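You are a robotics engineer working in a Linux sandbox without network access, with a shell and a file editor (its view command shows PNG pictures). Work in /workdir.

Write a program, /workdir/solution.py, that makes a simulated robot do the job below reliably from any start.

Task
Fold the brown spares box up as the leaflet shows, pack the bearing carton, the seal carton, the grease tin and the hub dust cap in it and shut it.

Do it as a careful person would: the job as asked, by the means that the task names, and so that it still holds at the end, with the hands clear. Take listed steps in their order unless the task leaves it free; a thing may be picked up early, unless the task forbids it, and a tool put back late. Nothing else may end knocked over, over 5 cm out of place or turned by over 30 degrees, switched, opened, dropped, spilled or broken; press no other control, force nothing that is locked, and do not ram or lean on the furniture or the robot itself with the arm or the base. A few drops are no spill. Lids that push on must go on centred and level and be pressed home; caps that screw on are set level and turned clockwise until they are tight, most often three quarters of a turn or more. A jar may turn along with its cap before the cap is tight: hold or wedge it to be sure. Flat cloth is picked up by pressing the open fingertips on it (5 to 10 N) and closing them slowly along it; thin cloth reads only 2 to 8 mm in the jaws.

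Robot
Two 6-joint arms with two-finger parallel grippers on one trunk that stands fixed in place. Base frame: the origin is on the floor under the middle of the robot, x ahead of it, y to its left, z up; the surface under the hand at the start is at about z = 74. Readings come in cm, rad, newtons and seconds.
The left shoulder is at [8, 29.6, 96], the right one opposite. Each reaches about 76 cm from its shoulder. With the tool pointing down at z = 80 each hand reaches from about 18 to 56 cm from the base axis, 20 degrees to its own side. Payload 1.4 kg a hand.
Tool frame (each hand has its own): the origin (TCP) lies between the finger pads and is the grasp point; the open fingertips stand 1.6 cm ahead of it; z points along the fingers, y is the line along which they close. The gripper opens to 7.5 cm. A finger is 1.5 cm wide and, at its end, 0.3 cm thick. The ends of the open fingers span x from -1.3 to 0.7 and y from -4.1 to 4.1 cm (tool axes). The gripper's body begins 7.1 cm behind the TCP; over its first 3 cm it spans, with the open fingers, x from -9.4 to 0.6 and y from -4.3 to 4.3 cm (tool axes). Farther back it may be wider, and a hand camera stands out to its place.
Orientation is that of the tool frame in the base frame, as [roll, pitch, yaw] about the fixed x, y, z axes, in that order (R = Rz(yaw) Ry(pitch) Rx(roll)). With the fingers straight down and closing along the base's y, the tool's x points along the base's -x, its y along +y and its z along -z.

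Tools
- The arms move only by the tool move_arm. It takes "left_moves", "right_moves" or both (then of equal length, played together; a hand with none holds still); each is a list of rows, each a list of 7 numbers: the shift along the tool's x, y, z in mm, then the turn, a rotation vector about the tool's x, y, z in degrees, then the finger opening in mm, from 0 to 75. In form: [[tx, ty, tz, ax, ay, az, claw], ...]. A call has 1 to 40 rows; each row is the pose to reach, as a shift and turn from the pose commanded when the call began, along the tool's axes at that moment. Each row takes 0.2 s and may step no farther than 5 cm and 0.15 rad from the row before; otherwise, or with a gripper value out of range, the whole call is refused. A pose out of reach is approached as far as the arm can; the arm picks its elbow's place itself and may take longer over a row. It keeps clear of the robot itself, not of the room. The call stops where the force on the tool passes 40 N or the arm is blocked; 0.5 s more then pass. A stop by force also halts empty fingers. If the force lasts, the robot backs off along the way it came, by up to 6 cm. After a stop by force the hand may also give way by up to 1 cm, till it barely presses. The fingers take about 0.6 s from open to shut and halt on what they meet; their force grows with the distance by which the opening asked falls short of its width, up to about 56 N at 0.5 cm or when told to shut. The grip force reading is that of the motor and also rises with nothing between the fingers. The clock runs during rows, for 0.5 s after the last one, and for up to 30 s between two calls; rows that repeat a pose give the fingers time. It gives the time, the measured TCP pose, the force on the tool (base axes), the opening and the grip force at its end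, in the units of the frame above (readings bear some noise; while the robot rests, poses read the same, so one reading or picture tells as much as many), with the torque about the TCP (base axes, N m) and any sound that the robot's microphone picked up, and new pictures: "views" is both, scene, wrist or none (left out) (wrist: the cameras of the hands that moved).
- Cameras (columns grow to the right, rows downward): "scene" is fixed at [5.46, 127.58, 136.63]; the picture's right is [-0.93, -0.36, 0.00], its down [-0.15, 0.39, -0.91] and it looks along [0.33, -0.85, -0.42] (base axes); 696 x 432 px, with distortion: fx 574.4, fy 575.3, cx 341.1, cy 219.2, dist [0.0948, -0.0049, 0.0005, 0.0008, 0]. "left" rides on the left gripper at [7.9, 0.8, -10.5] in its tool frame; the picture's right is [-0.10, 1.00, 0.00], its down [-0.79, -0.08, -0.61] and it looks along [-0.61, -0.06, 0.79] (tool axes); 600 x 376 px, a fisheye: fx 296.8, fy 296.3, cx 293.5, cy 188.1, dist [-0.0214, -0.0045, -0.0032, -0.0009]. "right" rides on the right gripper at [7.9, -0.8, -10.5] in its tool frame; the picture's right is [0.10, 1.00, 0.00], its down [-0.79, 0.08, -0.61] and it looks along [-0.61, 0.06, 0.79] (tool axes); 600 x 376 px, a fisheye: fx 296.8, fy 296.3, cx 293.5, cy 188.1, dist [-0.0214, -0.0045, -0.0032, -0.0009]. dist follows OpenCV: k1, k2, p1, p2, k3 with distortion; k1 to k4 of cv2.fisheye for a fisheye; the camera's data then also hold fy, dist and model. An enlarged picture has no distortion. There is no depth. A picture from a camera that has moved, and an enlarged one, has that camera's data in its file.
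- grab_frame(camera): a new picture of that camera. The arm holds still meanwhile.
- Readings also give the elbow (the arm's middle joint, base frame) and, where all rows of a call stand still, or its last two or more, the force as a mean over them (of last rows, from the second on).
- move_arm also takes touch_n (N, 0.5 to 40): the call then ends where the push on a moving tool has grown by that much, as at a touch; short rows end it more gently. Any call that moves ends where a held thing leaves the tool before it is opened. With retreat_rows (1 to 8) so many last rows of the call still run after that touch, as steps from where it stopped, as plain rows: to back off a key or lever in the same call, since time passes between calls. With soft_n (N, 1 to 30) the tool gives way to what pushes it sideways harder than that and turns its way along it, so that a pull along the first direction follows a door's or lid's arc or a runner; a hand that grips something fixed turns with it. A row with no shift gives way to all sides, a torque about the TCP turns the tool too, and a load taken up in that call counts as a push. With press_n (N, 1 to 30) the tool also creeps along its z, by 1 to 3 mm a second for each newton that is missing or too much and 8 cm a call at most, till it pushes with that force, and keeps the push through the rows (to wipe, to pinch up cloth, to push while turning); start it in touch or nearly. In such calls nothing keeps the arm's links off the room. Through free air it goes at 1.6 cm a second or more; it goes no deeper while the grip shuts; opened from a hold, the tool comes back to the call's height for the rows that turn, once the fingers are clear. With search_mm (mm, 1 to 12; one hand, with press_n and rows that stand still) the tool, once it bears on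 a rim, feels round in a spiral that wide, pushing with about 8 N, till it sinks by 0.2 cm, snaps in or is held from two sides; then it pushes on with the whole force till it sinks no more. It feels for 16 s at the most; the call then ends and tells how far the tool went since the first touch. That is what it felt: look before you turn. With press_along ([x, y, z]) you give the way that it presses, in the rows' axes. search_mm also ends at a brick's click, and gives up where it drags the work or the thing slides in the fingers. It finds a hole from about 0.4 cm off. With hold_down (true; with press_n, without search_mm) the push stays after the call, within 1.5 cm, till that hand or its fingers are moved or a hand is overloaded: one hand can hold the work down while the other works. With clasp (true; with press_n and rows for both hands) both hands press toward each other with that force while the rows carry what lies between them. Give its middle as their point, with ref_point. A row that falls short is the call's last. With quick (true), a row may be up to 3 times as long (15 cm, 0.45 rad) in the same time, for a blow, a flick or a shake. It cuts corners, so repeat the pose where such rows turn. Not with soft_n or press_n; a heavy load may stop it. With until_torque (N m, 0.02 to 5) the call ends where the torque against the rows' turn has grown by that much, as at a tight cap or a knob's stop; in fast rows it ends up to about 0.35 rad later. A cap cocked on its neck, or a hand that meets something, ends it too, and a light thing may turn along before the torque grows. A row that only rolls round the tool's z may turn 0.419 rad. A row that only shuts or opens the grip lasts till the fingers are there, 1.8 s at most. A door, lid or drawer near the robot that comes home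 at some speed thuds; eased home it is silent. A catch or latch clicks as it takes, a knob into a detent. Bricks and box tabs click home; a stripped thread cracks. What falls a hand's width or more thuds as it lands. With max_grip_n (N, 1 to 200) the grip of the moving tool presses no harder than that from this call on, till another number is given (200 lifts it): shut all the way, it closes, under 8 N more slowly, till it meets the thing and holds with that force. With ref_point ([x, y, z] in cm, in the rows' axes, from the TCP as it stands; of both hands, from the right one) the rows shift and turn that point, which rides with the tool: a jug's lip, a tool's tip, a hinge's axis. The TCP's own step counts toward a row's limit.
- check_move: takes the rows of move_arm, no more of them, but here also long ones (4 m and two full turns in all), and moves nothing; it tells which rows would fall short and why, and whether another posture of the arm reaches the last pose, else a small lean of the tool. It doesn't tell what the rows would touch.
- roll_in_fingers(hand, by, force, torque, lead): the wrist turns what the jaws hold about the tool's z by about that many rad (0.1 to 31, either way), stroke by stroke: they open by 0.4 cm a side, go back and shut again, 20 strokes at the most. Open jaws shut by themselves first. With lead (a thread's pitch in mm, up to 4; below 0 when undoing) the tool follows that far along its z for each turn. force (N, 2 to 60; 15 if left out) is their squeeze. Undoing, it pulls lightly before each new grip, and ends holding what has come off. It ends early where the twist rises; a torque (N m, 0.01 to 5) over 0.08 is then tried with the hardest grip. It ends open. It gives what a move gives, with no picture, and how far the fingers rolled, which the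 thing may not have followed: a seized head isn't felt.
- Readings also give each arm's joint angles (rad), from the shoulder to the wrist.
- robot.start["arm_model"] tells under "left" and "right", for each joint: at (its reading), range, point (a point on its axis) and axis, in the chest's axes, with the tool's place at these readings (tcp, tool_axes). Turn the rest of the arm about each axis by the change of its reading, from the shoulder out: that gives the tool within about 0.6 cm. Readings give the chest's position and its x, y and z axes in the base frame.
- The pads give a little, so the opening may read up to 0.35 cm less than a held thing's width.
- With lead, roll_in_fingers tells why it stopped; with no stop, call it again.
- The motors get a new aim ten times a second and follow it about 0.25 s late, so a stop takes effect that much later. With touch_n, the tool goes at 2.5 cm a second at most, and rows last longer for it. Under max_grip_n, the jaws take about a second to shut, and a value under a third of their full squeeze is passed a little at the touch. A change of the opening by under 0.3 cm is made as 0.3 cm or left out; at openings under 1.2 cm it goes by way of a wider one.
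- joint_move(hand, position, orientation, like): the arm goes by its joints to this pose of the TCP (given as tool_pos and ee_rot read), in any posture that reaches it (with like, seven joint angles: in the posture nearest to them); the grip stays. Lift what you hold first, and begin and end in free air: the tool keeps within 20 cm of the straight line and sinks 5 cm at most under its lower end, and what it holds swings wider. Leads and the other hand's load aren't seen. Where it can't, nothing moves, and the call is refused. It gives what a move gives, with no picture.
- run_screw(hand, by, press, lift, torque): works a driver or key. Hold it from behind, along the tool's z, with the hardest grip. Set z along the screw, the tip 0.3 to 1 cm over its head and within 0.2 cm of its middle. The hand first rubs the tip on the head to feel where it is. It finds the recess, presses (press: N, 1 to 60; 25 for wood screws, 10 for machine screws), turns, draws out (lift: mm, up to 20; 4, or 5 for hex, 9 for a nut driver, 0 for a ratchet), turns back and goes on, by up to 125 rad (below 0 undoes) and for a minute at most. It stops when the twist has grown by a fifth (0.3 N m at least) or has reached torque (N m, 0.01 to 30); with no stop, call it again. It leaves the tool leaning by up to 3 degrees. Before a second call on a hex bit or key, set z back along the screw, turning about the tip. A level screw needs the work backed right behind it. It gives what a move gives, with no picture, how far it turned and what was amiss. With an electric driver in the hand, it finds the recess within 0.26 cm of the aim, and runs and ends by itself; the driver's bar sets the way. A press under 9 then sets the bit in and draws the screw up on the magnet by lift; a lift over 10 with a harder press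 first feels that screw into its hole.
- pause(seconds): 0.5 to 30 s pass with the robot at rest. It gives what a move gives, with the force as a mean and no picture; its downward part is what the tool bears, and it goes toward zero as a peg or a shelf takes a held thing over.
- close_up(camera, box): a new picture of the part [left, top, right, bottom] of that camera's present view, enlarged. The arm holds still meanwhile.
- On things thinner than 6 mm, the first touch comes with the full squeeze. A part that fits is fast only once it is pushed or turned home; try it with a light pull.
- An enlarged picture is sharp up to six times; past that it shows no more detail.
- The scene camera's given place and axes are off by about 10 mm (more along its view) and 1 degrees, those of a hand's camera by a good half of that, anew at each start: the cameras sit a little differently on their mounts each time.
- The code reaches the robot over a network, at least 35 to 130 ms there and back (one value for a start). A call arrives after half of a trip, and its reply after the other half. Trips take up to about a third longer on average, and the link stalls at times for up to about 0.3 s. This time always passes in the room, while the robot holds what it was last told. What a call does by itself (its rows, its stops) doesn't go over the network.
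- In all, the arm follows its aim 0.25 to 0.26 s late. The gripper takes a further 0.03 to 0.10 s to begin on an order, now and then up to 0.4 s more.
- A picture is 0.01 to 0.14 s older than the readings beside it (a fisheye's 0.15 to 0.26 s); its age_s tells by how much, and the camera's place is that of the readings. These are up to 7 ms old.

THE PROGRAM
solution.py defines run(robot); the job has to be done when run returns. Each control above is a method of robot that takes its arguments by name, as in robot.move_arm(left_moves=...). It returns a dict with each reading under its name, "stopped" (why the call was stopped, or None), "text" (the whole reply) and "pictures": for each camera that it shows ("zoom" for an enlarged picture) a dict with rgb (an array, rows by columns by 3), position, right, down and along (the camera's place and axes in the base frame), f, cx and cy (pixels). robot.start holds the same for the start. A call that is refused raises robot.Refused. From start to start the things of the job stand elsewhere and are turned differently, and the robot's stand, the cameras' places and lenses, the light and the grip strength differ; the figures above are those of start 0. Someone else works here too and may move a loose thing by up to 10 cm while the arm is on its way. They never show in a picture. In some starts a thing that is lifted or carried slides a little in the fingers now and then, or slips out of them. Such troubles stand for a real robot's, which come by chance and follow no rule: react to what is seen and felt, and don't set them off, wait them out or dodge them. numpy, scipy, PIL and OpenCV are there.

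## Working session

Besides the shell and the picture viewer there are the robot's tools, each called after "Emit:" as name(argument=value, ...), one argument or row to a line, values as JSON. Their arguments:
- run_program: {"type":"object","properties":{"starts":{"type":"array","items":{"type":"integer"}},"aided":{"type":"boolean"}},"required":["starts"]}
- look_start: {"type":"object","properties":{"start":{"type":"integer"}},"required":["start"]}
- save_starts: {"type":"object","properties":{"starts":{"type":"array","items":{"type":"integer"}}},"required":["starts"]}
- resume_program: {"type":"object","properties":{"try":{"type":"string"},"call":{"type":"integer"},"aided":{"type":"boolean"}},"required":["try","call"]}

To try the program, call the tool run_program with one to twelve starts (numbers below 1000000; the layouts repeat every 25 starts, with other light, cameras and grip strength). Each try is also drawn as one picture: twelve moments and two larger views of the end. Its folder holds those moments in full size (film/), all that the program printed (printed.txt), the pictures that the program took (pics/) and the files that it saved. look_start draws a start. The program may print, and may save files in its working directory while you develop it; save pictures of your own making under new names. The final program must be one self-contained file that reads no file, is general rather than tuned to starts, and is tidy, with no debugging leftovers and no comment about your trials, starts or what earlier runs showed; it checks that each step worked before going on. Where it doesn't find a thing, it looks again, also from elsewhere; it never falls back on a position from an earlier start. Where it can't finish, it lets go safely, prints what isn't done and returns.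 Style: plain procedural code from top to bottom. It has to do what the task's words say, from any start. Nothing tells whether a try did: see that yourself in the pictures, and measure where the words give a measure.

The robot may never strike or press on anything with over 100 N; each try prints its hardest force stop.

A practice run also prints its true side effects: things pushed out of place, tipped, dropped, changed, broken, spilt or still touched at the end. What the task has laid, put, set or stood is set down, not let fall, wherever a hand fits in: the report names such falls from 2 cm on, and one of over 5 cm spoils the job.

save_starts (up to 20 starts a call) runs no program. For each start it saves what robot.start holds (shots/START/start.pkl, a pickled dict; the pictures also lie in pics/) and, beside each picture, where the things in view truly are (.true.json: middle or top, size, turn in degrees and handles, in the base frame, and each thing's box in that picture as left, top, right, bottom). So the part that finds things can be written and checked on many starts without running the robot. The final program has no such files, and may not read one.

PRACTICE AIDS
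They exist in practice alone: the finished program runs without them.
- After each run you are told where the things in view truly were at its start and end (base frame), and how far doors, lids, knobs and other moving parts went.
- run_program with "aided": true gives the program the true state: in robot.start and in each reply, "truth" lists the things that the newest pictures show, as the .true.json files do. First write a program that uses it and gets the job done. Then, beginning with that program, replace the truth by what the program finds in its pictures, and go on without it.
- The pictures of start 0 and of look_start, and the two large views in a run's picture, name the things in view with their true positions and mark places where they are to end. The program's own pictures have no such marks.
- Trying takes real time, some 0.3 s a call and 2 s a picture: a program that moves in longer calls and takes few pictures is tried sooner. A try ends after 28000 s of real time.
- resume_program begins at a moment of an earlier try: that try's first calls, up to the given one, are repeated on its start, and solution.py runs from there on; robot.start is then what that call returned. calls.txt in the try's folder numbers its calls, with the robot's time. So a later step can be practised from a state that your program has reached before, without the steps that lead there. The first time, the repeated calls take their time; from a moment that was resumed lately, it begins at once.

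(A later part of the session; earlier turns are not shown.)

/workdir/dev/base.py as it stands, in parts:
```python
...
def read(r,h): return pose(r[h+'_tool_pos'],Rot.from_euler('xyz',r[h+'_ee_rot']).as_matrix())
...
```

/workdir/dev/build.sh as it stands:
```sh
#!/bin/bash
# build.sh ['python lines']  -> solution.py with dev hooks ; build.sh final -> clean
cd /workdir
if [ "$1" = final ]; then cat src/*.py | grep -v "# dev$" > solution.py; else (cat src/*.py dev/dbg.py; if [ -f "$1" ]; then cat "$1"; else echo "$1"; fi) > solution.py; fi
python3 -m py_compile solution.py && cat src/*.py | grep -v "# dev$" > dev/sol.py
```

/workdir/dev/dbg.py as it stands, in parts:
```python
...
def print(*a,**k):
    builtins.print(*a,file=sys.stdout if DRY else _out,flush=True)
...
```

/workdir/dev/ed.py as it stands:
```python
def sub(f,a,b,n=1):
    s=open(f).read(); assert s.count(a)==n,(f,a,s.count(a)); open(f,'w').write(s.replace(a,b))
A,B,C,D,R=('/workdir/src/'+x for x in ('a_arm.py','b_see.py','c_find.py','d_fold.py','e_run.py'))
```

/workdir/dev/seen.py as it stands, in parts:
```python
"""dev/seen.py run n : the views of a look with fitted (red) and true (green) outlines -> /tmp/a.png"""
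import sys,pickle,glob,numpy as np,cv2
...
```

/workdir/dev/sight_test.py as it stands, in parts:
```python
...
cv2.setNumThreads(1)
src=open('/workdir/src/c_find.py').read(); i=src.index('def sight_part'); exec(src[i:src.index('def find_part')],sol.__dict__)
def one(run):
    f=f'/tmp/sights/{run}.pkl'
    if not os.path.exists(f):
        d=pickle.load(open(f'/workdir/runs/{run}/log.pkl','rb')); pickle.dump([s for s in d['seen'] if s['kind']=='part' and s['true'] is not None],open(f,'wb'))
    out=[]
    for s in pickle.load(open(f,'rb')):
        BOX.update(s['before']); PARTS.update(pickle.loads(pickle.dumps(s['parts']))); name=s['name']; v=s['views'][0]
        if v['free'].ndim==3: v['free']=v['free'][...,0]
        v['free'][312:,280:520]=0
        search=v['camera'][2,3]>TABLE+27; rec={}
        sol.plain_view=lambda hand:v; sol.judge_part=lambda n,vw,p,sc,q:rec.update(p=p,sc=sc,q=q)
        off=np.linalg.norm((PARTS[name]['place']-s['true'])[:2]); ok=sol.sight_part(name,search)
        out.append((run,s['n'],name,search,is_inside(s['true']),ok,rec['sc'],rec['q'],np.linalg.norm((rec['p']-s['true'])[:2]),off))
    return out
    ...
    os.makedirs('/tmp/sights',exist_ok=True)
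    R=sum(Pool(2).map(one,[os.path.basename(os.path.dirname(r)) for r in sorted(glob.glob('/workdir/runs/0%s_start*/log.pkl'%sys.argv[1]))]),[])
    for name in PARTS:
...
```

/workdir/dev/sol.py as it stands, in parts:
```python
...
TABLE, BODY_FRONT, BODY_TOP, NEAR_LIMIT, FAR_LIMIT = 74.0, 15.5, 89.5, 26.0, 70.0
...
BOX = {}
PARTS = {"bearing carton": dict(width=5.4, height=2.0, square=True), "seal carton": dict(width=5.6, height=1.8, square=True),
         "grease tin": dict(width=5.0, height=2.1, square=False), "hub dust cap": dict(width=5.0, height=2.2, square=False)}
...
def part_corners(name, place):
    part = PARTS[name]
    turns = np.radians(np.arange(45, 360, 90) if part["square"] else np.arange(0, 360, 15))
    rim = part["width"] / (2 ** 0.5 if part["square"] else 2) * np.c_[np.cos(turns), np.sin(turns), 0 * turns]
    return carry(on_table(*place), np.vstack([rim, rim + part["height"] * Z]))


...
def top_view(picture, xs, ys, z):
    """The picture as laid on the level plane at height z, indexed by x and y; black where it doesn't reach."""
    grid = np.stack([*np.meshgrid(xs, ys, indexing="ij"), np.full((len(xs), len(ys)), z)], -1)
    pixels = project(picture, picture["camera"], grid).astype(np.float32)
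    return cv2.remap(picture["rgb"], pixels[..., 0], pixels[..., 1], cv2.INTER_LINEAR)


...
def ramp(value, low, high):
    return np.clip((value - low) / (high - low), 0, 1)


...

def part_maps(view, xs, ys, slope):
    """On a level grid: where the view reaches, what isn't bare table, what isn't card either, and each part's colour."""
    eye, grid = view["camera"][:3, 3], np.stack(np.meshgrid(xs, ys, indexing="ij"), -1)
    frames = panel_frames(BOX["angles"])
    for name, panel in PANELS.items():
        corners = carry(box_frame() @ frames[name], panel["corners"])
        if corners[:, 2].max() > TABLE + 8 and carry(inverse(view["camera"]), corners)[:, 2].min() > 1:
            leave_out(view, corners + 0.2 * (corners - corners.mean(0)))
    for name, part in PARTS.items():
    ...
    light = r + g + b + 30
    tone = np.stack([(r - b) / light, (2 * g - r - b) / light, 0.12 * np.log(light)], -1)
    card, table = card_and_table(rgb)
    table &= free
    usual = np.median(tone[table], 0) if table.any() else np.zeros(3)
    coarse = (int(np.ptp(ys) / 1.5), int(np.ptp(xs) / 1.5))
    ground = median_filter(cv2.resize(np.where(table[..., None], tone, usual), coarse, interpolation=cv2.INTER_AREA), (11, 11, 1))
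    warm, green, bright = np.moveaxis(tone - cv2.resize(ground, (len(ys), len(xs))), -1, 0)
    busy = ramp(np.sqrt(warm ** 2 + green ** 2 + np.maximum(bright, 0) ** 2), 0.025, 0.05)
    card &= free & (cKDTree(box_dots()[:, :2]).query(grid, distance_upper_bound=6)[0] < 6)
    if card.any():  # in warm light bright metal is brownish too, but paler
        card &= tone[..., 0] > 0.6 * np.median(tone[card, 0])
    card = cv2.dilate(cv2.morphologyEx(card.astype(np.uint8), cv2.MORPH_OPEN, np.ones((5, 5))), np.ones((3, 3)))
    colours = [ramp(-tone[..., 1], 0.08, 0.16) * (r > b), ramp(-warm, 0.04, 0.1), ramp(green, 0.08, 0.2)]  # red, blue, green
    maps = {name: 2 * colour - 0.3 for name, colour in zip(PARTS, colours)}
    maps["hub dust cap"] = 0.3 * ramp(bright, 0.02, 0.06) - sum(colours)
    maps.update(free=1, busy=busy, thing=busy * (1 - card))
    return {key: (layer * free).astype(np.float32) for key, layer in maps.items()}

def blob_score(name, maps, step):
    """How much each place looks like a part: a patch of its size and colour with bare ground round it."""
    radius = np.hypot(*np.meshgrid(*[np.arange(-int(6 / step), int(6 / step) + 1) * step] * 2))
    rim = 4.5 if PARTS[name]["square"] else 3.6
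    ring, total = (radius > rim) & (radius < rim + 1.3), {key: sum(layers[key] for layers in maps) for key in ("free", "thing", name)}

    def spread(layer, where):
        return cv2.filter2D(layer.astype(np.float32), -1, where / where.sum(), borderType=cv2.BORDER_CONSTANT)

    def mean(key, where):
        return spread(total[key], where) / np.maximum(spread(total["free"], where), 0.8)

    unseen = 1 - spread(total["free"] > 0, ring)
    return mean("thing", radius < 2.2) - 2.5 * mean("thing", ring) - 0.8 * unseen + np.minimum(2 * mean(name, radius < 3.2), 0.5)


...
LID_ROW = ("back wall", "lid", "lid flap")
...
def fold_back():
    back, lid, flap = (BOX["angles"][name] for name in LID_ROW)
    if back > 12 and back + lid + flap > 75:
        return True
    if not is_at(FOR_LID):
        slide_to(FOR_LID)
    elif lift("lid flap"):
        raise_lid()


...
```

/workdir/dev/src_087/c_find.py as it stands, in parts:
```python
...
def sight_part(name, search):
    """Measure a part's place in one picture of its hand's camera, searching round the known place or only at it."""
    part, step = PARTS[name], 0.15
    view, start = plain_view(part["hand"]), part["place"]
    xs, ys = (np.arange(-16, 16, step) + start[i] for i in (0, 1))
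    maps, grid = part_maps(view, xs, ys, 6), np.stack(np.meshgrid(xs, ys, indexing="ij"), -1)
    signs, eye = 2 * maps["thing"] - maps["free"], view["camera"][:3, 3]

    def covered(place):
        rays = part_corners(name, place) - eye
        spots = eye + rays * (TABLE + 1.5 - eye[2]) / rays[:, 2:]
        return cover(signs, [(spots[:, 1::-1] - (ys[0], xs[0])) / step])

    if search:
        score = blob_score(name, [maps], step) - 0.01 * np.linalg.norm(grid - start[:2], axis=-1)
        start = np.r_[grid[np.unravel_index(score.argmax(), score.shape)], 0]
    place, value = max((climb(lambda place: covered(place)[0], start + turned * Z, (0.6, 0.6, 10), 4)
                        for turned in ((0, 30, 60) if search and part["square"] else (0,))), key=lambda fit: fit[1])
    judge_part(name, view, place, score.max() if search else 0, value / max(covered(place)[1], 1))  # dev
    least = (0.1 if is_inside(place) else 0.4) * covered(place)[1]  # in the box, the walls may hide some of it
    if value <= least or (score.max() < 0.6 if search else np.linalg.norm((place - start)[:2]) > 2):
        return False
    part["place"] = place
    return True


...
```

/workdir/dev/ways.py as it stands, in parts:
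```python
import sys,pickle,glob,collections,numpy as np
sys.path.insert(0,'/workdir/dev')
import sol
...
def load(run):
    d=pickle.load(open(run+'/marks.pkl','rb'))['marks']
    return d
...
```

```bash
cd /workdir && cat > /tmp/v2.py <<'E'
import sys,pickle; sys.path.insert(0,'/workdir/dev')
import sol; from sol import *
src=open('/workdir/src/c_find.py').read(); i=src.index('def part_maps'); f=src[i:src.index('def blob_score')].replace('    busy = ramp','    DBG.update(warm=warm,green=green,bright=bright)\n    busy = ramp'); sol.DBG={}; exec(f,sol.__dict__)
rows=[]
for run,n in [a.split(':') for a in sys.argv[1:]]:
    d=pickle.load(open(f'/workdir/runs/{run}/log.pkl','rb'))
    s=[s for s in d['seen'] if s['kind']=='part' and s['n']==int(n)][0]
    BOX.update(s['before']); PARTS.update(s['parts']); v=s['views'][0]
    if v['free'].ndim==3: v['free']=v['free'][...,0]
    start=PARTS[s['name']]['place']; xs,ys=(np.arange(-16,16,0.15)+start[i] for i in (0,1))
    m=sol.part_maps(v,xs,ys,6); D=sol.DBG
    rgb=top_view(v,xs,ys,TABLE+1.5)[...,::-1]
    g=lambda a:cv2.cvtColor((255*np.clip(a,0,1)).astype(np.uint8),cv2.COLOR_GRAY2BGR)
    rows.append(np.hstack([rgb,g(0.5+4*D['warm']),g(0.5+4*D['bright']),g(0.5+4*D['green']),g(m['thing'])]))
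    sh=(m['free']>0)&(D['bright']<-0.03)&(D['warm']<0.2)&(abs(D['green'])<0.06)&(np.hypot(*np.meshgrid(xs-start[0],ys-start[1],indexing='ij'))<9)
    for lo in (-0.12,-0.09,-0.07,-0.05):
        k=sh&(D['bright']>lo)&(D['bright']<lo+0.02)
        if k.sum()>20: print(run,n,'bright',lo,k.sum(),'warm',np.percentile(D['warm'][k],[5,50,95]).round(3),'green',np.percentile(D['green'][k],[5,50,95]).round(3))
cv2.imwrite('/tmp/a.png',cv2.resize(np.vstack(rows),None,fx=1.4,fy=1.4))
E
python3 /tmp/v2.py 088_start9006:73 073_start4006:73 073_start4006:79
```

```text
088_start9006 73 bright -0.09 42 warm [0.027 0.075 0.174] green [-0.008  0.001  0.011]
088_start9006 73 bright -0.07 481 warm [0.023 0.045 0.07 ] green [-0.009  0.     0.008]
088_start9006 73 bright -0.05 1719 warm [0.019 0.048 0.062] green [-0.006  0.001  0.007]
073_start4006 73 bright -0.09 24 warm [0.067 0.084 0.185] green [-0.002  0.006  0.012]
073_start4006 73 bright -0.07 119 warm [0.018 0.031 0.072] green [-0.005  0.001  0.007]
073_start4006 73 bright -0.05 1835 warm [0.016 0.036 0.05 ] green [-0.005  0.002  0.007]
073_start4006 79 bright -0.12 25 warm [0.03  0.046 0.072] green [-0.008  0.002  0.012]
073_start4006 79 bright -0.09 891 warm [-0.001  0.035  0.131] green [-0.006  0.004  0.012]
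073_start4006 79 bright -0.07 1740 warm [0.    0.017 0.113] green [-0.006  0.003  0.01 ]
073_start4006 79 bright -0.05 1553 warm [-0.005  0.006  0.106] green [-0.005  0.     0.008]
```

View /tmp/a.png

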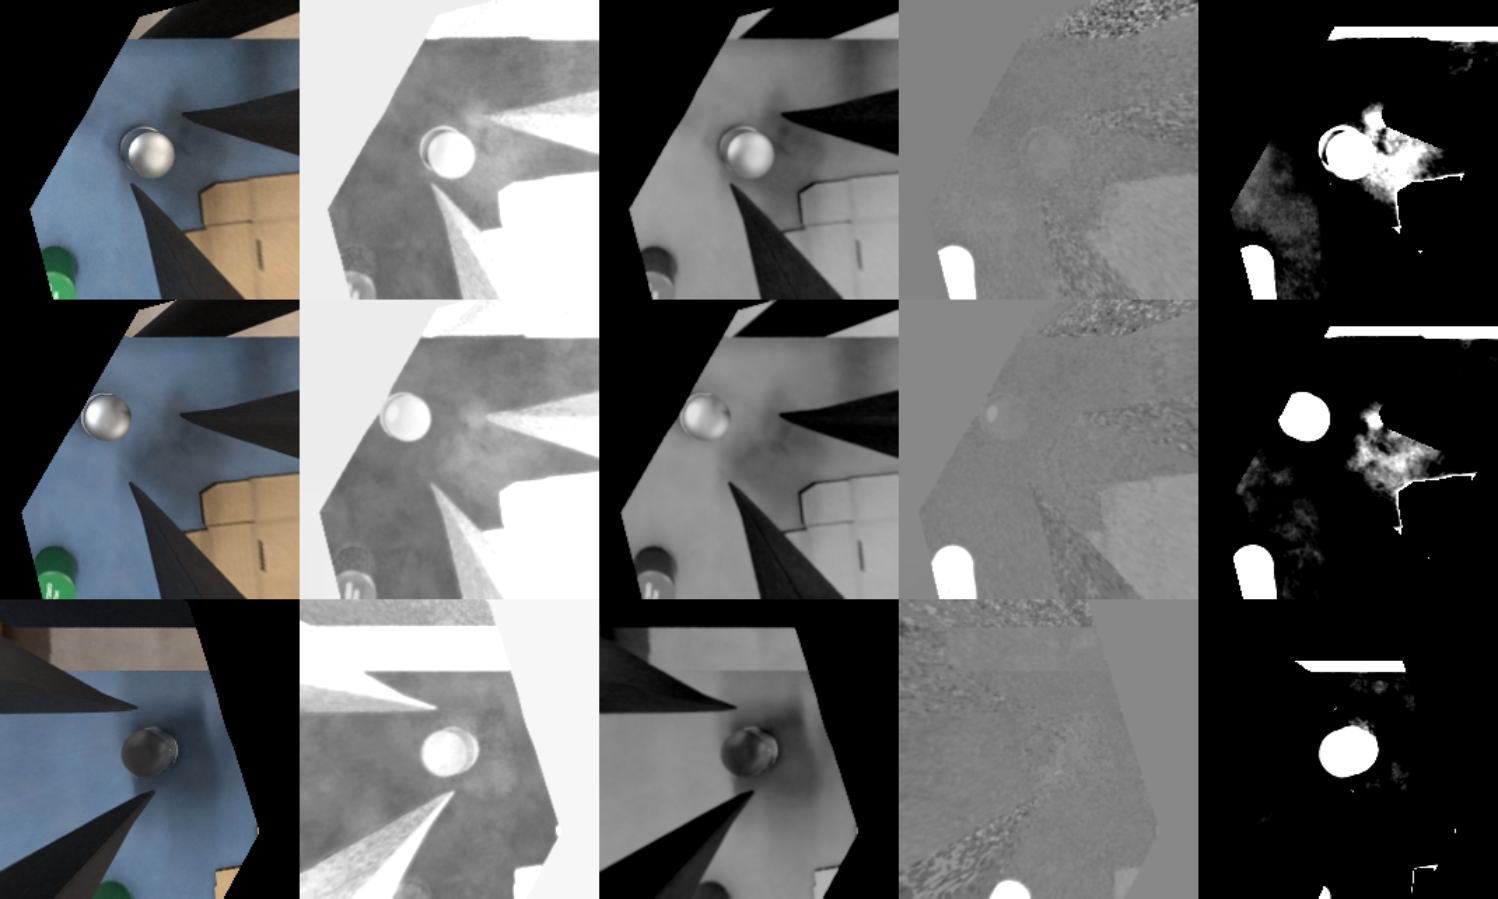

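```bash
cd /workdir && sed -i "s/'\/workdir\/runs\/0%s_start\*\/log.pkl'%sys.argv\[1\]/'\/workdir\/runs\/0%s_start*\/log.pkl'%sys.argv[1]/" dev/sight_test.py && ls -d runs/0[78]*/log.pkl | cut -c6-8 | uniq -c | tr '\n' ' '; dev/build.sh final; echo BEFORE; time python3 dev/sight_test.py '[78][234689]' 2>&1 | cut -c1-220
python3 - <<'E'
exec(open('dev/ed.py').read())
sub(C,'''    busy = ramp(np.sqrt(warm ** 2 + green ** 2 + np.maximum(bright, 0) ** 2), 0.025, 0.05)
''','''    warm -= np.clip(np.minimum(warm, -bright), 0, 0.05)  # a shadow is a little warmer than the lit table
    busy = ramp(np.sqrt(warm ** 2 + green ** 2 + np.maximum(bright, 0) ** 2), 0.025, 0.05)
''')
sub(R,'''    back, lid, flap = (BOX["angles"][name] for name in LID_ROW)
    if back > 12 and back + lid + flap > 75:
        return True
''','''    if BOX["angles"]["back wall"] + BOX["angles"]["lid"] > 35:
        return True
''')
E
dev/build.sh final; echo AFTER;  python3 dev/sight_test.py '[78][234689]' 2>&1 | cut -c1-220
```

```text
      8 072       8 073       1 076       4 079       4 080       4 084       1 088 BEFORE
bearing carton close  out 42 ok 42 score min 0.00 q min 0.99 med 1.00 err max 1.4 med 0.3 []
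bearing carton close  in  14 ok 14 score min 0.00 q min 0.71 med 0.80 err max 1.0 med 0.6 []
bearing carton search out 94 ok 84 score min -0.63 q min 0.00 med 1.00 err max 7.5 med 0.3 [('9_start2', 211), ('9_start2', 213), ('9_start2', 256), ('9_start2', 258)]
seal carton close  out 40 ok 40 score min 0.00 q min 0.91 med 0.96 err max 0.5 med 0.2 []
seal carton close  in  14 ok 14 score min 0.00 q min 0.65 med 0.74 err max 1.2 med 0.6 []
seal carton search out 71 ok 71 score min 1.24 q min 0.81 med 0.99 err max 0.7 med 0.2 []
grease tin close  out 36 ok 36 score min 0.00 q min 0.97 med 0.99 err max 1.2 med 0.2 []
grease tin close  in  14 ok 14 score min 0.00 q min 0.73 med 0.85 err max 0.8 med 0.4 []
grease tin search out 65 ok 65 score min 1.38 q min 0.99 med 1.00 err max 0.8 med 0.2 []
hub dust cap close  out 42 ok 39 score min 0.00 q min 0.50 med 0.81 err max 3.9 med 0.4 [('tart9006', 73), ('tart9006', 79), ('tart9006', 85)]
hub dust cap close  in  14 ok 14 score min 0.00 q min 0.64 med 0.76 err max 0.9 med 0.4 []
hub dust cap search out 70 ok 70 score min 1.07 q min 0.78 med 0.95 err max 0.7 med 0.3 []
moved: [('tart5054', 77, 'hub ', False, 0.44, np.float64(0.4)), ('tart4006', 73, 'hub ', False, 0.08, np.float64(10.3)), ('9_start1', 117, 'seal', False, 0.52, np.float64(0.4)), ('9_start2', 71, 'bear', False, 0.94, np.f
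AFTER
bearing carton close  out 42 ok 42 score min 0.00 q min 0.99 med 1.00 err max 1.2 med 0.3 []
bearing carton close  in  14 ok 14 score min 0.00 q min 0.71 med 0.80 err max 1.0 med 0.6 []
bearing carton search out 94 ok 84 score min -0.63 q min 0.00 med 1.00 err max 7.5 med 0.3 [('9_start2', 211), ('9_start2', 213), ('9_start2', 256), ('9_start2', 258)]
seal carton close  out 40 ok 40 score min 0.00 q min 0.91 med 0.95 err max 0.5 med 0.2 []
seal carton close  in  14 ok 14 score min 0.00 q min 0.63 med 0.73 err max 1.2 med 0.6 []
seal carton search out 71 ok 71 score min 1.24 q min 0.81 med 0.99 err max 0.7 med 0.2 []
grease tin close  out 36 ok 36 score min 0.00 q min 0.96 med 0.99 err max 1.2 med 0.2 []
grease tin close  in  14 ok 14 score min 0.00 q min 0.73 med 0.85 err max 0.8 med 0.4 []
grease tin search out 65 ok 65 score min 1.38 q min 0.99 med 1.00 err max 0.8 med 0.2 []
hub dust cap close  out 42 ok 39 score min 0.00 q min 0.22 med 0.53 err max 1.3 med 0.5 [('tart4000', 104), ('tart4006', 523), ('9_start1', 71)]
hub dust cap close  in  14 ok 14 score min 0.00 q min 0.64 med 0.76 err max 0.9 med 0.4 []
hub dust cap search out 70 ok 70 score min 1.07 q min 0.50 med 0.86 err max 0.9 med 0.3 []
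moved: [('tart5054', 77, 'hub ', False, 0.28, np.float64(0.9)), ('tart4006', 73, 'hub ', False, 0.83, np.float64(0.4)), ('9_start1', 117, 'seal', False, 0.52, np.float64(0.4)), ('9_start2', 71, 'bear', False, 0.95, np.fl
real	0m15.991s
user	0m26.203s
sys	0m2.697s
```

```bash
cd /workdir && cp src/c_find.py /tmp/c_keep.py && for h in 0.8 1.3 1.8; do cp /tmp/c_keep.py src/c_find.py; python3 - <<E
exec(open('dev/ed.py').read())
sub(C,'''        rays = part_corners(name, place) - eye
''','''        rays = np.maximum(part_corners(name, place), (-np.inf, -np.inf, TABLE + ($h if name=="hub dust cap" else 0))) - eye
''')
E
dev/build.sh final; echo "h $h"; python3 dev/sight_test.py '[678][234689]' 2>&1 | grep "^hub" | cut -c1-200; done; cp /tmp/c_keep.py src/c_find.py; cp dev/src_087/c_find.py src/c_find.py; dev/build.sh final; echo OLD; python3 dev/sight_test.py '[678][234689]' 2>&1 | grep "^hub" | cut -c1-200; cp /tmp/c_keep.py src/c_find.py
```

```text
h 0.8
hub dust cap close  out 90 ok 85 score min 0.00 q min 0.33 med 0.63 err max 1.4 med 0.5 [('2_start1', 69), ('_start13', 69), ('tart3013', 69), ('tart4000', 104)]
hub dust cap close  in  21 ok 21 score min 0.00 q min 0.71 med 0.83 err max 0.6 med 0.2 []
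hub dust cap search out 121 ok 121 score min 0.97 q min 0.61 med 0.91 err max 1.0 med 0.4 []
hub dust cap search in  9 ok 9 score min 1.04 q min 0.71 med 0.73 err max 0.5 med 0.3 []
h 1.3
hub dust cap close  out 90 ok 90 score min 0.00 q min 0.42 med 0.71 err max 1.4 med 0.5 []
hub dust cap close  in  21 ok 21 score min 0.00 q min 0.78 med 0.88 err max 0.5 med 0.2 []
hub dust cap search out 121 ok 121 score min 0.97 q min 0.70 med 0.95 err max 1.0 med 0.5 []
hub dust cap search in  9 ok 9 score min 1.04 q min 0.78 med 0.80 err max 0.5 med 0.3 []
h 1.8
hub dust cap close  out 90 ok 90 score min 0.00 q min 0.51 med 0.75 err max 1.6 med 0.6 []
hub dust cap close  in  21 ok 21 score min 0.00 q min 0.85 med 0.93 err max 0.3 med 0.2 []
hub dust cap search out 121 ok 121 score min 0.97 q min 0.77 med 0.97 err max 1.2 med 0.5 []
hub dust cap search in  9 ok 9 score min 1.04 q min 0.84 med 0.86 err max 0.5 med 0.4 []
OLD
hub dust cap close  out 90 ok 87 score min 0.00 q min 0.50 med 0.80 err max 3.9 med 0.3 [('tart9006', 73), ('tart9006', 79), ('tart9006', 85)]
hub dust cap close  in  21 ok 21 score min 0.00 q min 0.63 med 0.75 err max 0.9 med 0.4 []
hub dust cap search out 121 ok 121 score min 0.98 q min 0.78 med 0.95 err max 0.7 med 0.3 []
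hub dust cap search in  9 ok 9 score min 1.04 q min 0.61 med 0.64 err max 0.5 med 0.3 []
```

```bash
cd /workdir && for w in 0.8 0.7; do cp dev/src_087/c_find.py src/c_find.py; python3 - <<E
exec(open('dev/ed.py').read())
sub(C,'''    busy = ramp(np.sqrt(warm ** 2 + green ** 2 + np.maximum(bright, 0) ** 2), 0.025, 0.05)
''','''    unlike = np.sqrt(warm ** 2 + green ** 2 + np.maximum(bright, 0) ** 2)
    busy = np.interp(unlike, (0.025, 0.045, 0.06, 0.1), (0, $w, $w, 1))  # a faint tint may be only a shadow
''')
E
dev/build.sh final; echo "w $w"; python3 dev/sight_test.py '[678][234689]' 2>&1 | grep -v "^moved" | cut -c1-130; done; cp src/c_find.py /tmp/c_new.py; cp dev/src_087/c_find.py src/c_find.py; dev/build.sh final; echo OLD; python3 dev/sight_test.py '[678][234689]' 2>&1 | grep -v "^moved" | cut -c1-130; cp /tmp/c_new.py src/c_find.py
```

```text
w 0.8
bearing carton close  out 92 ok 92 score min 0.00 q min 0.98 med 1.00 err max 1.2 med 0.3 []
bearing carton close  in  21 ok 21 score min 0.00 q min 0.63 med 0.81 err max 1.0 med 0.6 []
bearing carton search out 148 ok 138 score min -0.63 q min 0.00 med 1.00 err max 7.5 med 0.3 [('9_start2', 211), ('9_start2', 213)
seal carton close  out 86 ok 86 score min 0.00 q min 0.82 med 0.91 err max 0.6 med 0.2 []
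seal carton close  in  21 ok 21 score min 0.00 q min 0.61 med 0.72 err max 1.3 med 0.8 []
seal carton search out 119 ok 119 score min 1.21 q min 0.76 med 0.93 err max 0.7 med 0.2 []
grease tin close  out 82 ok 82 score min 0.00 q min 0.96 med 0.98 err max 1.1 med 0.3 []
grease tin close  in  21 ok 21 score min 0.00 q min 0.72 med 0.85 err max 1.0 med 0.6 []
grease tin search out 114 ok 114 score min 1.33 q min 0.98 med 0.99 err max 0.8 med 0.2 []
hub dust cap close  out 90 ok 90 score min 0.00 q min 0.45 med 0.74 err max 1.4 med 0.3 []
hub dust cap close  in  21 ok 21 score min 0.00 q min 0.63 med 0.75 err max 0.9 med 0.4 []
hub dust cap search out 121 ok 121 score min 0.97 q min 0.72 med 0.90 err max 0.8 med 0.3 []
hub dust cap search in  9 ok 9 score min 1.04 q min 0.61 med 0.64 err max 0.5 med 0.3 []
w 0.7
bearing carton close  out 92 ok 92 score min 0.00 q min 0.97 med 1.00 err max 1.2 med 0.3 []
bearing carton close  in  21 ok 21 score min 0.00 q min 0.63 med 0.81 err max 1.0 med 0.6 []
bearing carton search out 148 ok 138 score min -0.63 q min 0.00 med 1.00 err max 7.5 med 0.3 [('9_start2', 211), ('9_start2', 213)
seal carton close  out 86 ok 86 score min 0.00 q min 0.74 med 0.88 err max 0.6 med 0.2 []
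seal carton close  in  21 ok 21 score min 0.00 q min 0.57 med 0.70 err max 1.3 med 0.8 []
seal carton search out 119 ok 119 score min 1.19 q min 0.70 med 0.90 err max 0.7 med 0.2 []
grease tin close  out 82 ok 82 score min 0.00 q min 0.95 med 0.98 err max 1.1 med 0.3 []
grease tin close  in  21 ok 21 score min 0.00 q min 0.72 med 0.85 err max 1.0 med 0.6 []
grease tin search out 114 ok 114 score min 1.34 q min 0.98 med 0.99 err max 0.8 med 0.2 []
hub dust cap close  out 90 ok 90 score min 0.00 q min 0.42 med 0.70 err max 1.2 med 0.3 []
hub dust cap close  in  21 ok 21 score min 0.00 q min 0.63 med 0.75 err max 0.9 med 0.4 []
hub dust cap search out 121 ok 121 score min 0.97 q min 0.67 med 0.87 err max 0.8 med 0.3 []
hub dust cap search in  9 ok 9 score min 1.04 q min 0.61 med 0.64 err max 0.5 med 0.3 []
OLD
bearing carton close  out 92 ok 92 score min 0.00 q min 0.98 med 1.00 err max 1.4 med 0.3 []
bearing carton close  in  21 ok 21 score min 0.00 q min 0.63 med 0.81 err max 1.0 med 0.6 []
bearing carton search out 148 ok 138 score min -0.63 q min 0.00 med 1.00 err max 7.5 med 0.3 [('9_start2', 211), ('9_start2', 213)
seal carton close  out 86 ok 86 score min 0.00 q min 0.89 med 0.95 err max 0.5 med 0.2 []
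seal carton close  in  21 ok 21 score min 0.00 q min 0.65 med 0.77 err max 1.2 med 0.7 []
seal carton search out 119 ok 119 score min 1.24 q min 0.81 med 0.99 err max 0.7 med 0.2 []
grease tin close  out 82 ok 82 score min 0.00 q min 0.97 med 0.99 err max 1.2 med 0.3 []
grease tin close  in  21 ok 21 score min 0.00 q min 0.72 med 0.85 err max 1.0 med 0.6 []
grease tin search out 114 ok 114 score min 1.32 q min 0.99 med 1.00 err max 0.8 med 0.2 []
hub dust cap close  out 90 ok 87 score min 0.00 q min 0.50 med 0.80 err max 3.9 med 0.3 [('tart9006', 73), ('tart9006', 79), ('tar
hub dust cap close  in  21 ok 21 score min 0.00 q min 0.63 med 0.75 err max 0.9 med 0.4 []
hub dust cap search out 121 ok 121 score min 0.98 q min 0.78 med 0.95 err max 0.7 med 0.3 []
hub dust cap search in  9 ok 9 score min 1.04 q min 0.61 med 0.64 err max 0.5 med 0.3 []
```

```bash
cd /workdir && python3 - <<'E'
exec(open('dev/ed.py').read())
sub(C,'(0, 0.7, 0.7, 1)','(0, 0.8, 0.8, 1)')
sub(C,'else 0.4) * covered','else 0.3) * covered')
E
diff dev/src_087/c_find.py src/c_find.py; diff dev/src_087/e_run.py src/e_run.py; cat dev/survey_test.py | head -40; dev/build.sh final
```

```text
173c173,174
<     busy = ramp(np.sqrt(warm ** 2 + green ** 2 + np.maximum(bright, 0) ** 2), 0.025, 0.05)
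---
>     unlike = np.sqrt(warm ** 2 + green ** 2 + np.maximum(bright, 0) ** 2)
>     busy = np.interp(unlike, (0.025, 0.045, 0.06, 0.1), (0, 0.8, 0.8, 1))  # a faint tint may be only a shadow
268c269
<     least = (0.1 if is_inside(place) else 0.4) * covered(place)[1]  # in the box, the walls may hide some of it
---
>     least = (0.1 if is_inside(place) else 0.3) * covered(place)[1]  # in the box, the walls may hide some of it
243,244c243
<     back, lid, flap = (BOX["angles"][name] for name in LID_ROW)
<     if back > 12 and back + lid + flap > 75:
---
>     if BOX["angles"]["back wall"] + BOX["angles"]["lid"] > 35:
import sys,pickle,glob,os; sys.path.insert(0,'/workdir/dev')
os.environ['OMP_NUM_THREADS']='1'
import sol; from sol import *
from multiprocessing import Pool
cv2.setNumThreads(1)
def one(f):
    d=pickle.load(open(f,'rb')); BOX.update(d['box'])
    xs, ys = np.arange(14, 86, 0.4), np.arange(-72, 72, 0.4); grid = np.stack(np.meshgrid(xs, ys, indexing="ij"), -1)
    maps=[part_maps(v,xs,ys,1.7) for v in d['views']]; out=[]
    for name in PARTS:
        if name not in d['true']: continue
        sc=blob_score(name,maps,0.4); dist={k:np.linalg.norm(grid-p,axis=-1) for k,p in d['true'].items()}
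        far=np.min(list(dist.values()),0)>5; false=np.where(far,sc,-9); i=np.unravel_index(false.argmax(),sc.shape)
        out.append((name,os.path.basename(f)[:-4],sc[dist[name]<2.5].max(),false.max(),grid[i].round().tolist(),d['true'][name].round().tolist(),max(sc[dist[k]<3].max() for k in dist if k!=name)))
    return out
if __name__=='__main__':
    R=sum(Pool(os.cpu_count()).map(one,sorted(glob.glob('/tmp/surveys/*.pkl'))),[])
    for name in PARTS:
        r=[x for x in R if x[0]==name]; print(name,len(r),'true min %.2f med %.2f, false max %.2f'%(min(x[2] for x in r),np.median([x[2] for x in r]),max(x[3] for x in r)))
        for x in sorted(r,key=lambda x:x[2]-x[3])[:5]: print('   ',x[1],'%.2f false %.2f'%x[2:4],x[4],'true at',x[5],'other part %.2f'%x[6])
```

```bash
cd /workdir && ls /tmp/surveys | wc -l; echo NEW; python3 dev/survey_test.py | awk 'NR%6<=3 && NR%6>0' | cut -c1-130; cat dev/src_087/*.py | grep -v "# dev$" > dev/sol.py; echo OLD; python3 dev/survey_test.py | awk 'NR%6<=2 && NR%6>0' | cut -c1-130; dev/build.sh final
```

```text
55
NEW
bearing carton 55 true min -0.18 med 1.33, false max 0.65
    067_start2012 -0.18 false -0.22 [72.0, -29.0] true at [74.0, 20.0] other part 0.40
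    072_start2012 -0.14 false -0.22 [71.0, -29.0] true at [74.0, 20.0] other part 0.40
seal carton 55 true min 1.17 med 1.36, false max 0.51
    062_start6 1.20 false 0.51 [67.0, 24.0] true at [71.0, 27.0] other part 0.39
    060_start6 1.22 false 0.43 [67.0, 24.0] true at [71.0, 27.0] other part 0.39
grease tin 55 true min 1.01 med 1.30, false max -0.09
    060_start0 1.01 false -0.30 [63.0, -26.0] true at [68.0, -26.0] other part 0.38
    063_start22 1.16 false -0.21 [60.0, -42.0] true at [65.0, -42.0] other part 0.35
hub dust cap 55 true min 0.97 med 1.07, false max 0.77
    067_start2021 1.09 false 0.72 [75.0, 24.0] true at [44.0, -26.0] other part -0.67
    063_start14 1.16 false 0.77 [72.0, 29.0] true at [34.0, -23.0] other part -0.34
OLD
bearing carton 55 true min -0.19 med 1.31, false max 0.66
    067_start2012 -0.19 false -0.23 [72.0, -29.0] true at [74.0, 20.0] other part 0.40
seal carton 55 true min 1.21 med 1.42, false max 0.51
    062_start6 1.25 false 0.51 [67.0, 24.0] true at [71.0, 27.0] other part 0.40
grease tin 55 true min 1.01 med 1.29, false max -0.09
    060_start0 1.01 false -0.30 [63.0, -26.0] true at [68.0, -26.0] other part 0.40
hub dust cap 55 true min 0.99 med 1.09, false max 0.76
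    067_start2021 1.10 false 0.71 [75.0, 24.0] true at [44.0, -26.0] other part -0.67
```

```bash
cd /workdir && cat > solution.py <<'E'
def run(robot):
    print(robot.start["text"][:1500])
E
```

```text
(no output)
```

Emit:
resume_program(
  try="087_start812345",
  call=348,
)

```text
start 812345: the program ran to its end; ended at 857 s after 0 calls; force stops 0; side effects: none; picture: runs/089_start812345/film.png
truly, at the start (base frame, cm): brown spares box middle [50.2, 10.2, 74.1], turned -169.0 degrees; bearing carton middle [26.2, 35.9, 75.0], turned -70.0 degrees; brown spares box inside top [50.2, 10.0, 74.3], turned -169.0 degrees; seal carton middle [55.9, 52.3, 74.9], turned -156.0 degrees; grease tin middle [24.4, -17.2, 75.1], turned 16.0 degrees; hub dust cap middle [46.5, -36.7, 75.1], turned -132.0 degrees; brown spares box right front ear middle [36.8, 19.6, 74.1], turned to -0.0 degrees (shut 90.0, open 0.0); brown spares box right back ear middle [41.3, -3.5, 74.1], turned to 0.0 degrees (shut 90.0, open 0.0); brown spares box right lid wing middle [44.5, -14.8, 74.1], turned to 0.0 degrees (shut 90.0, open 0.0); brown spares box inner wall middle [46.8, 27.6, 74.1], turned to -0.0 degrees (shut 90.0, open 0.0); brown spares box wall top middle [47.4, 24.7, 74.1], turned to -0.0 degrees (shut 90.0, open 0.0); brown spares box right side middle [39.0, 8.0, 74.1], turned to 0.0 degrees (shut 90.0, open 0.0); brown spares box front wall middle [47.9, 21.8, 74.1], turned to -0.0 degrees (shut 90.0, open 0.0); brown spares box back wall middle [52.4, -1.4, 74.1], turned to -0.0 degrees (shut 90.0, open 0.0); brown spares box lid middle [54.5, -12.5, 74.1], turned to 0.0 degrees (shut 90.0, open 0.0); brown spares box lid flap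 middle [56.6, -23.2, 74.1], turned to 0.0 degrees (shut 90.0, open 0.0)
truly, at the end (base frame, cm): brown spares box middle [33.0, 17.3, 74.2], turned -135.0 degrees; bearing carton middle [34.0, 45.5, 75.0], turned 33.0 degrees; brown spares box inside top [33.1, 17.2, 74.3], turned -135.0 degrees; seal carton middle [48.2, 49.1, 74.9], turned -156.0 degrees; grease tin middle [32.0, -44.2, 75.1], turned -73.0 degrees; hub dust cap middle [43.3, -42.5, 75.1], turned -141.0 degrees; brown spares box left side middle [39.1, 23.5, 76.8], turned to 88.9 degrees (shut 90.0, open 0.0); brown spares box left front ear middle [30.8, 27.6, 76.9], turned to 89.6 degrees (shut 90.0, open 0.0); brown spares box left back ear middle [43.3, 15.2, 76.9], turned to 91.9 degrees (shut 90.0, open 0.0); brown spares box inner wall middle [27.0, 23.2, 76.9], turned to 93.9 degrees (shut 90.0, open 0.0); brown spares box wall top middle [26.7, 23.5, 79.5], turned to 85.3 degrees (shut 90.0, open 0.0); brown spares box front wall middle [26.5, 23.7, 76.8], turned to 89.5 degrees (shut 90.0, open 0.0); brown spares box back wall middle [41.4, 8.9, 74.2], turned to -0.1 degrees (shut 90.0, open 0.0); brown spares box right front ear middle [22.7, 19.4, 76.8], turned to 89.6 degrees (shut 90.0, open 0.0); brown spares box right back ear middle [35.1, 7.1, 76.9], turned to 94.0 degrees (shut 90.0, open 0.0); brown spares box right side middle [26.9, 11.1, 76.8], turned to 89.1 degrees (shut 90.0, open 0.0)
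truly, parts that move: brown spares box right front ear turns from 90 (shut) to 0 (open) degrees: -0 at the start, -35 to 152 on the way, 89.6 at the end; brown spares box right back ear turns from 90 (shut) to 0 (open) degrees: 0 at the start, -35.5 to 161.2 on the way, 94 at the end; brown spares box right lid wing turns from 90 (shut) to 0 (open) degrees: 0 at the start, 0 to 0.3 on the way, 0.3 at the end; brown spares box inner wall turns from 90 (shut) to 0 (open) degrees: -0 at the start, -0 to 129.3 on the way, 93.9 at the end; brown spares box wall top turns from 90 (shut) to 0 (open) degrees: -0 at the start, -1.9 to 86.1 on the way, 85.3 at the end; brown spares box right side turns from 90 (shut) to 0 (open) degrees: 0 at the start, 0 to 150 on the way, 89.1 at the end; brown spares box front wall turns from 90 (shut) to 0 (open) degrees: -0 at the start, -0.5 to 90.6 on the way, 89.5 at the end; brown spares box back wall turns from 90 (shut) to 0 (open) degrees: -0 at the start, -1.2 to 0.7 on the way, -0.1 at the end
time_s: 857.0
left_tool_pos: [38.68, 24.12, 80.11]
left_ee_rot: [-3.112, 0.614, 2.389]
left_wrist_force: [0.1, -0.4, 1.2]
left_torque: [-0.01, 0.08, 0.04]
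left_opening: 3.01
left_finger_force: 0.1
left_joint angles: [0.051, 0.246, 0.0, 2.405, 0.014, 1.166, -0.613]
left_elbow: [14.41, 29.61, 121.58]
left hand out of reach, approached as far as the arm can: row 1 (row 1: the arm can't take that pose from this posture; short by 0.0 cm and 0.07 rad)
right_tool_pos: [28.54, -38.6, 99.35]
right_ee_rot: [-3.129, -0.002, 2.7]
right_wrist_force: [-3.3, 1.8, -2.5]
right_torque: [0.06, -0.08, -0.01]
right_opening: 0.0
right_finger_force: 37.0
right_joint angles: [-0.37, 0.051, 0.0, 1.721, 1.372, 1.583, 0.072]
right_elbow: [9.09, -31.21, 122.4]
left joints allow a turn about the tool's z of: [1.396, -2.793]
chest position: [-0.02, -0.01, 96.0]
chest axes: [[1.0, 0.0, 0.0], [0.0, 1.0, 0.0], [0.0, 0.0, 1.0]]
```

```bash
cd /workdir && cp dev/good_final_087.py solution.py
```

```text
(no output)
```

```bash
cd /workdir && dev/dry 6 3 && dev/build.sh final && python3 dev/lint.py | grep -v "^comment" && cp solution.py dev/final_090.py && grep -c "# dev" solution.py
```

```text
[359] t1049 shutting the lid [ 39.   -2.5 -22. ]
The box is folded, packed and shut.
calls 361 t 1056 cpu 53
unused top run
{'robot', 'doubted', 'busy', 'reading', 'taking', 'clicks', 'lid tried', 'out of reach', 'places', 'views'}
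1887 lines
0
```

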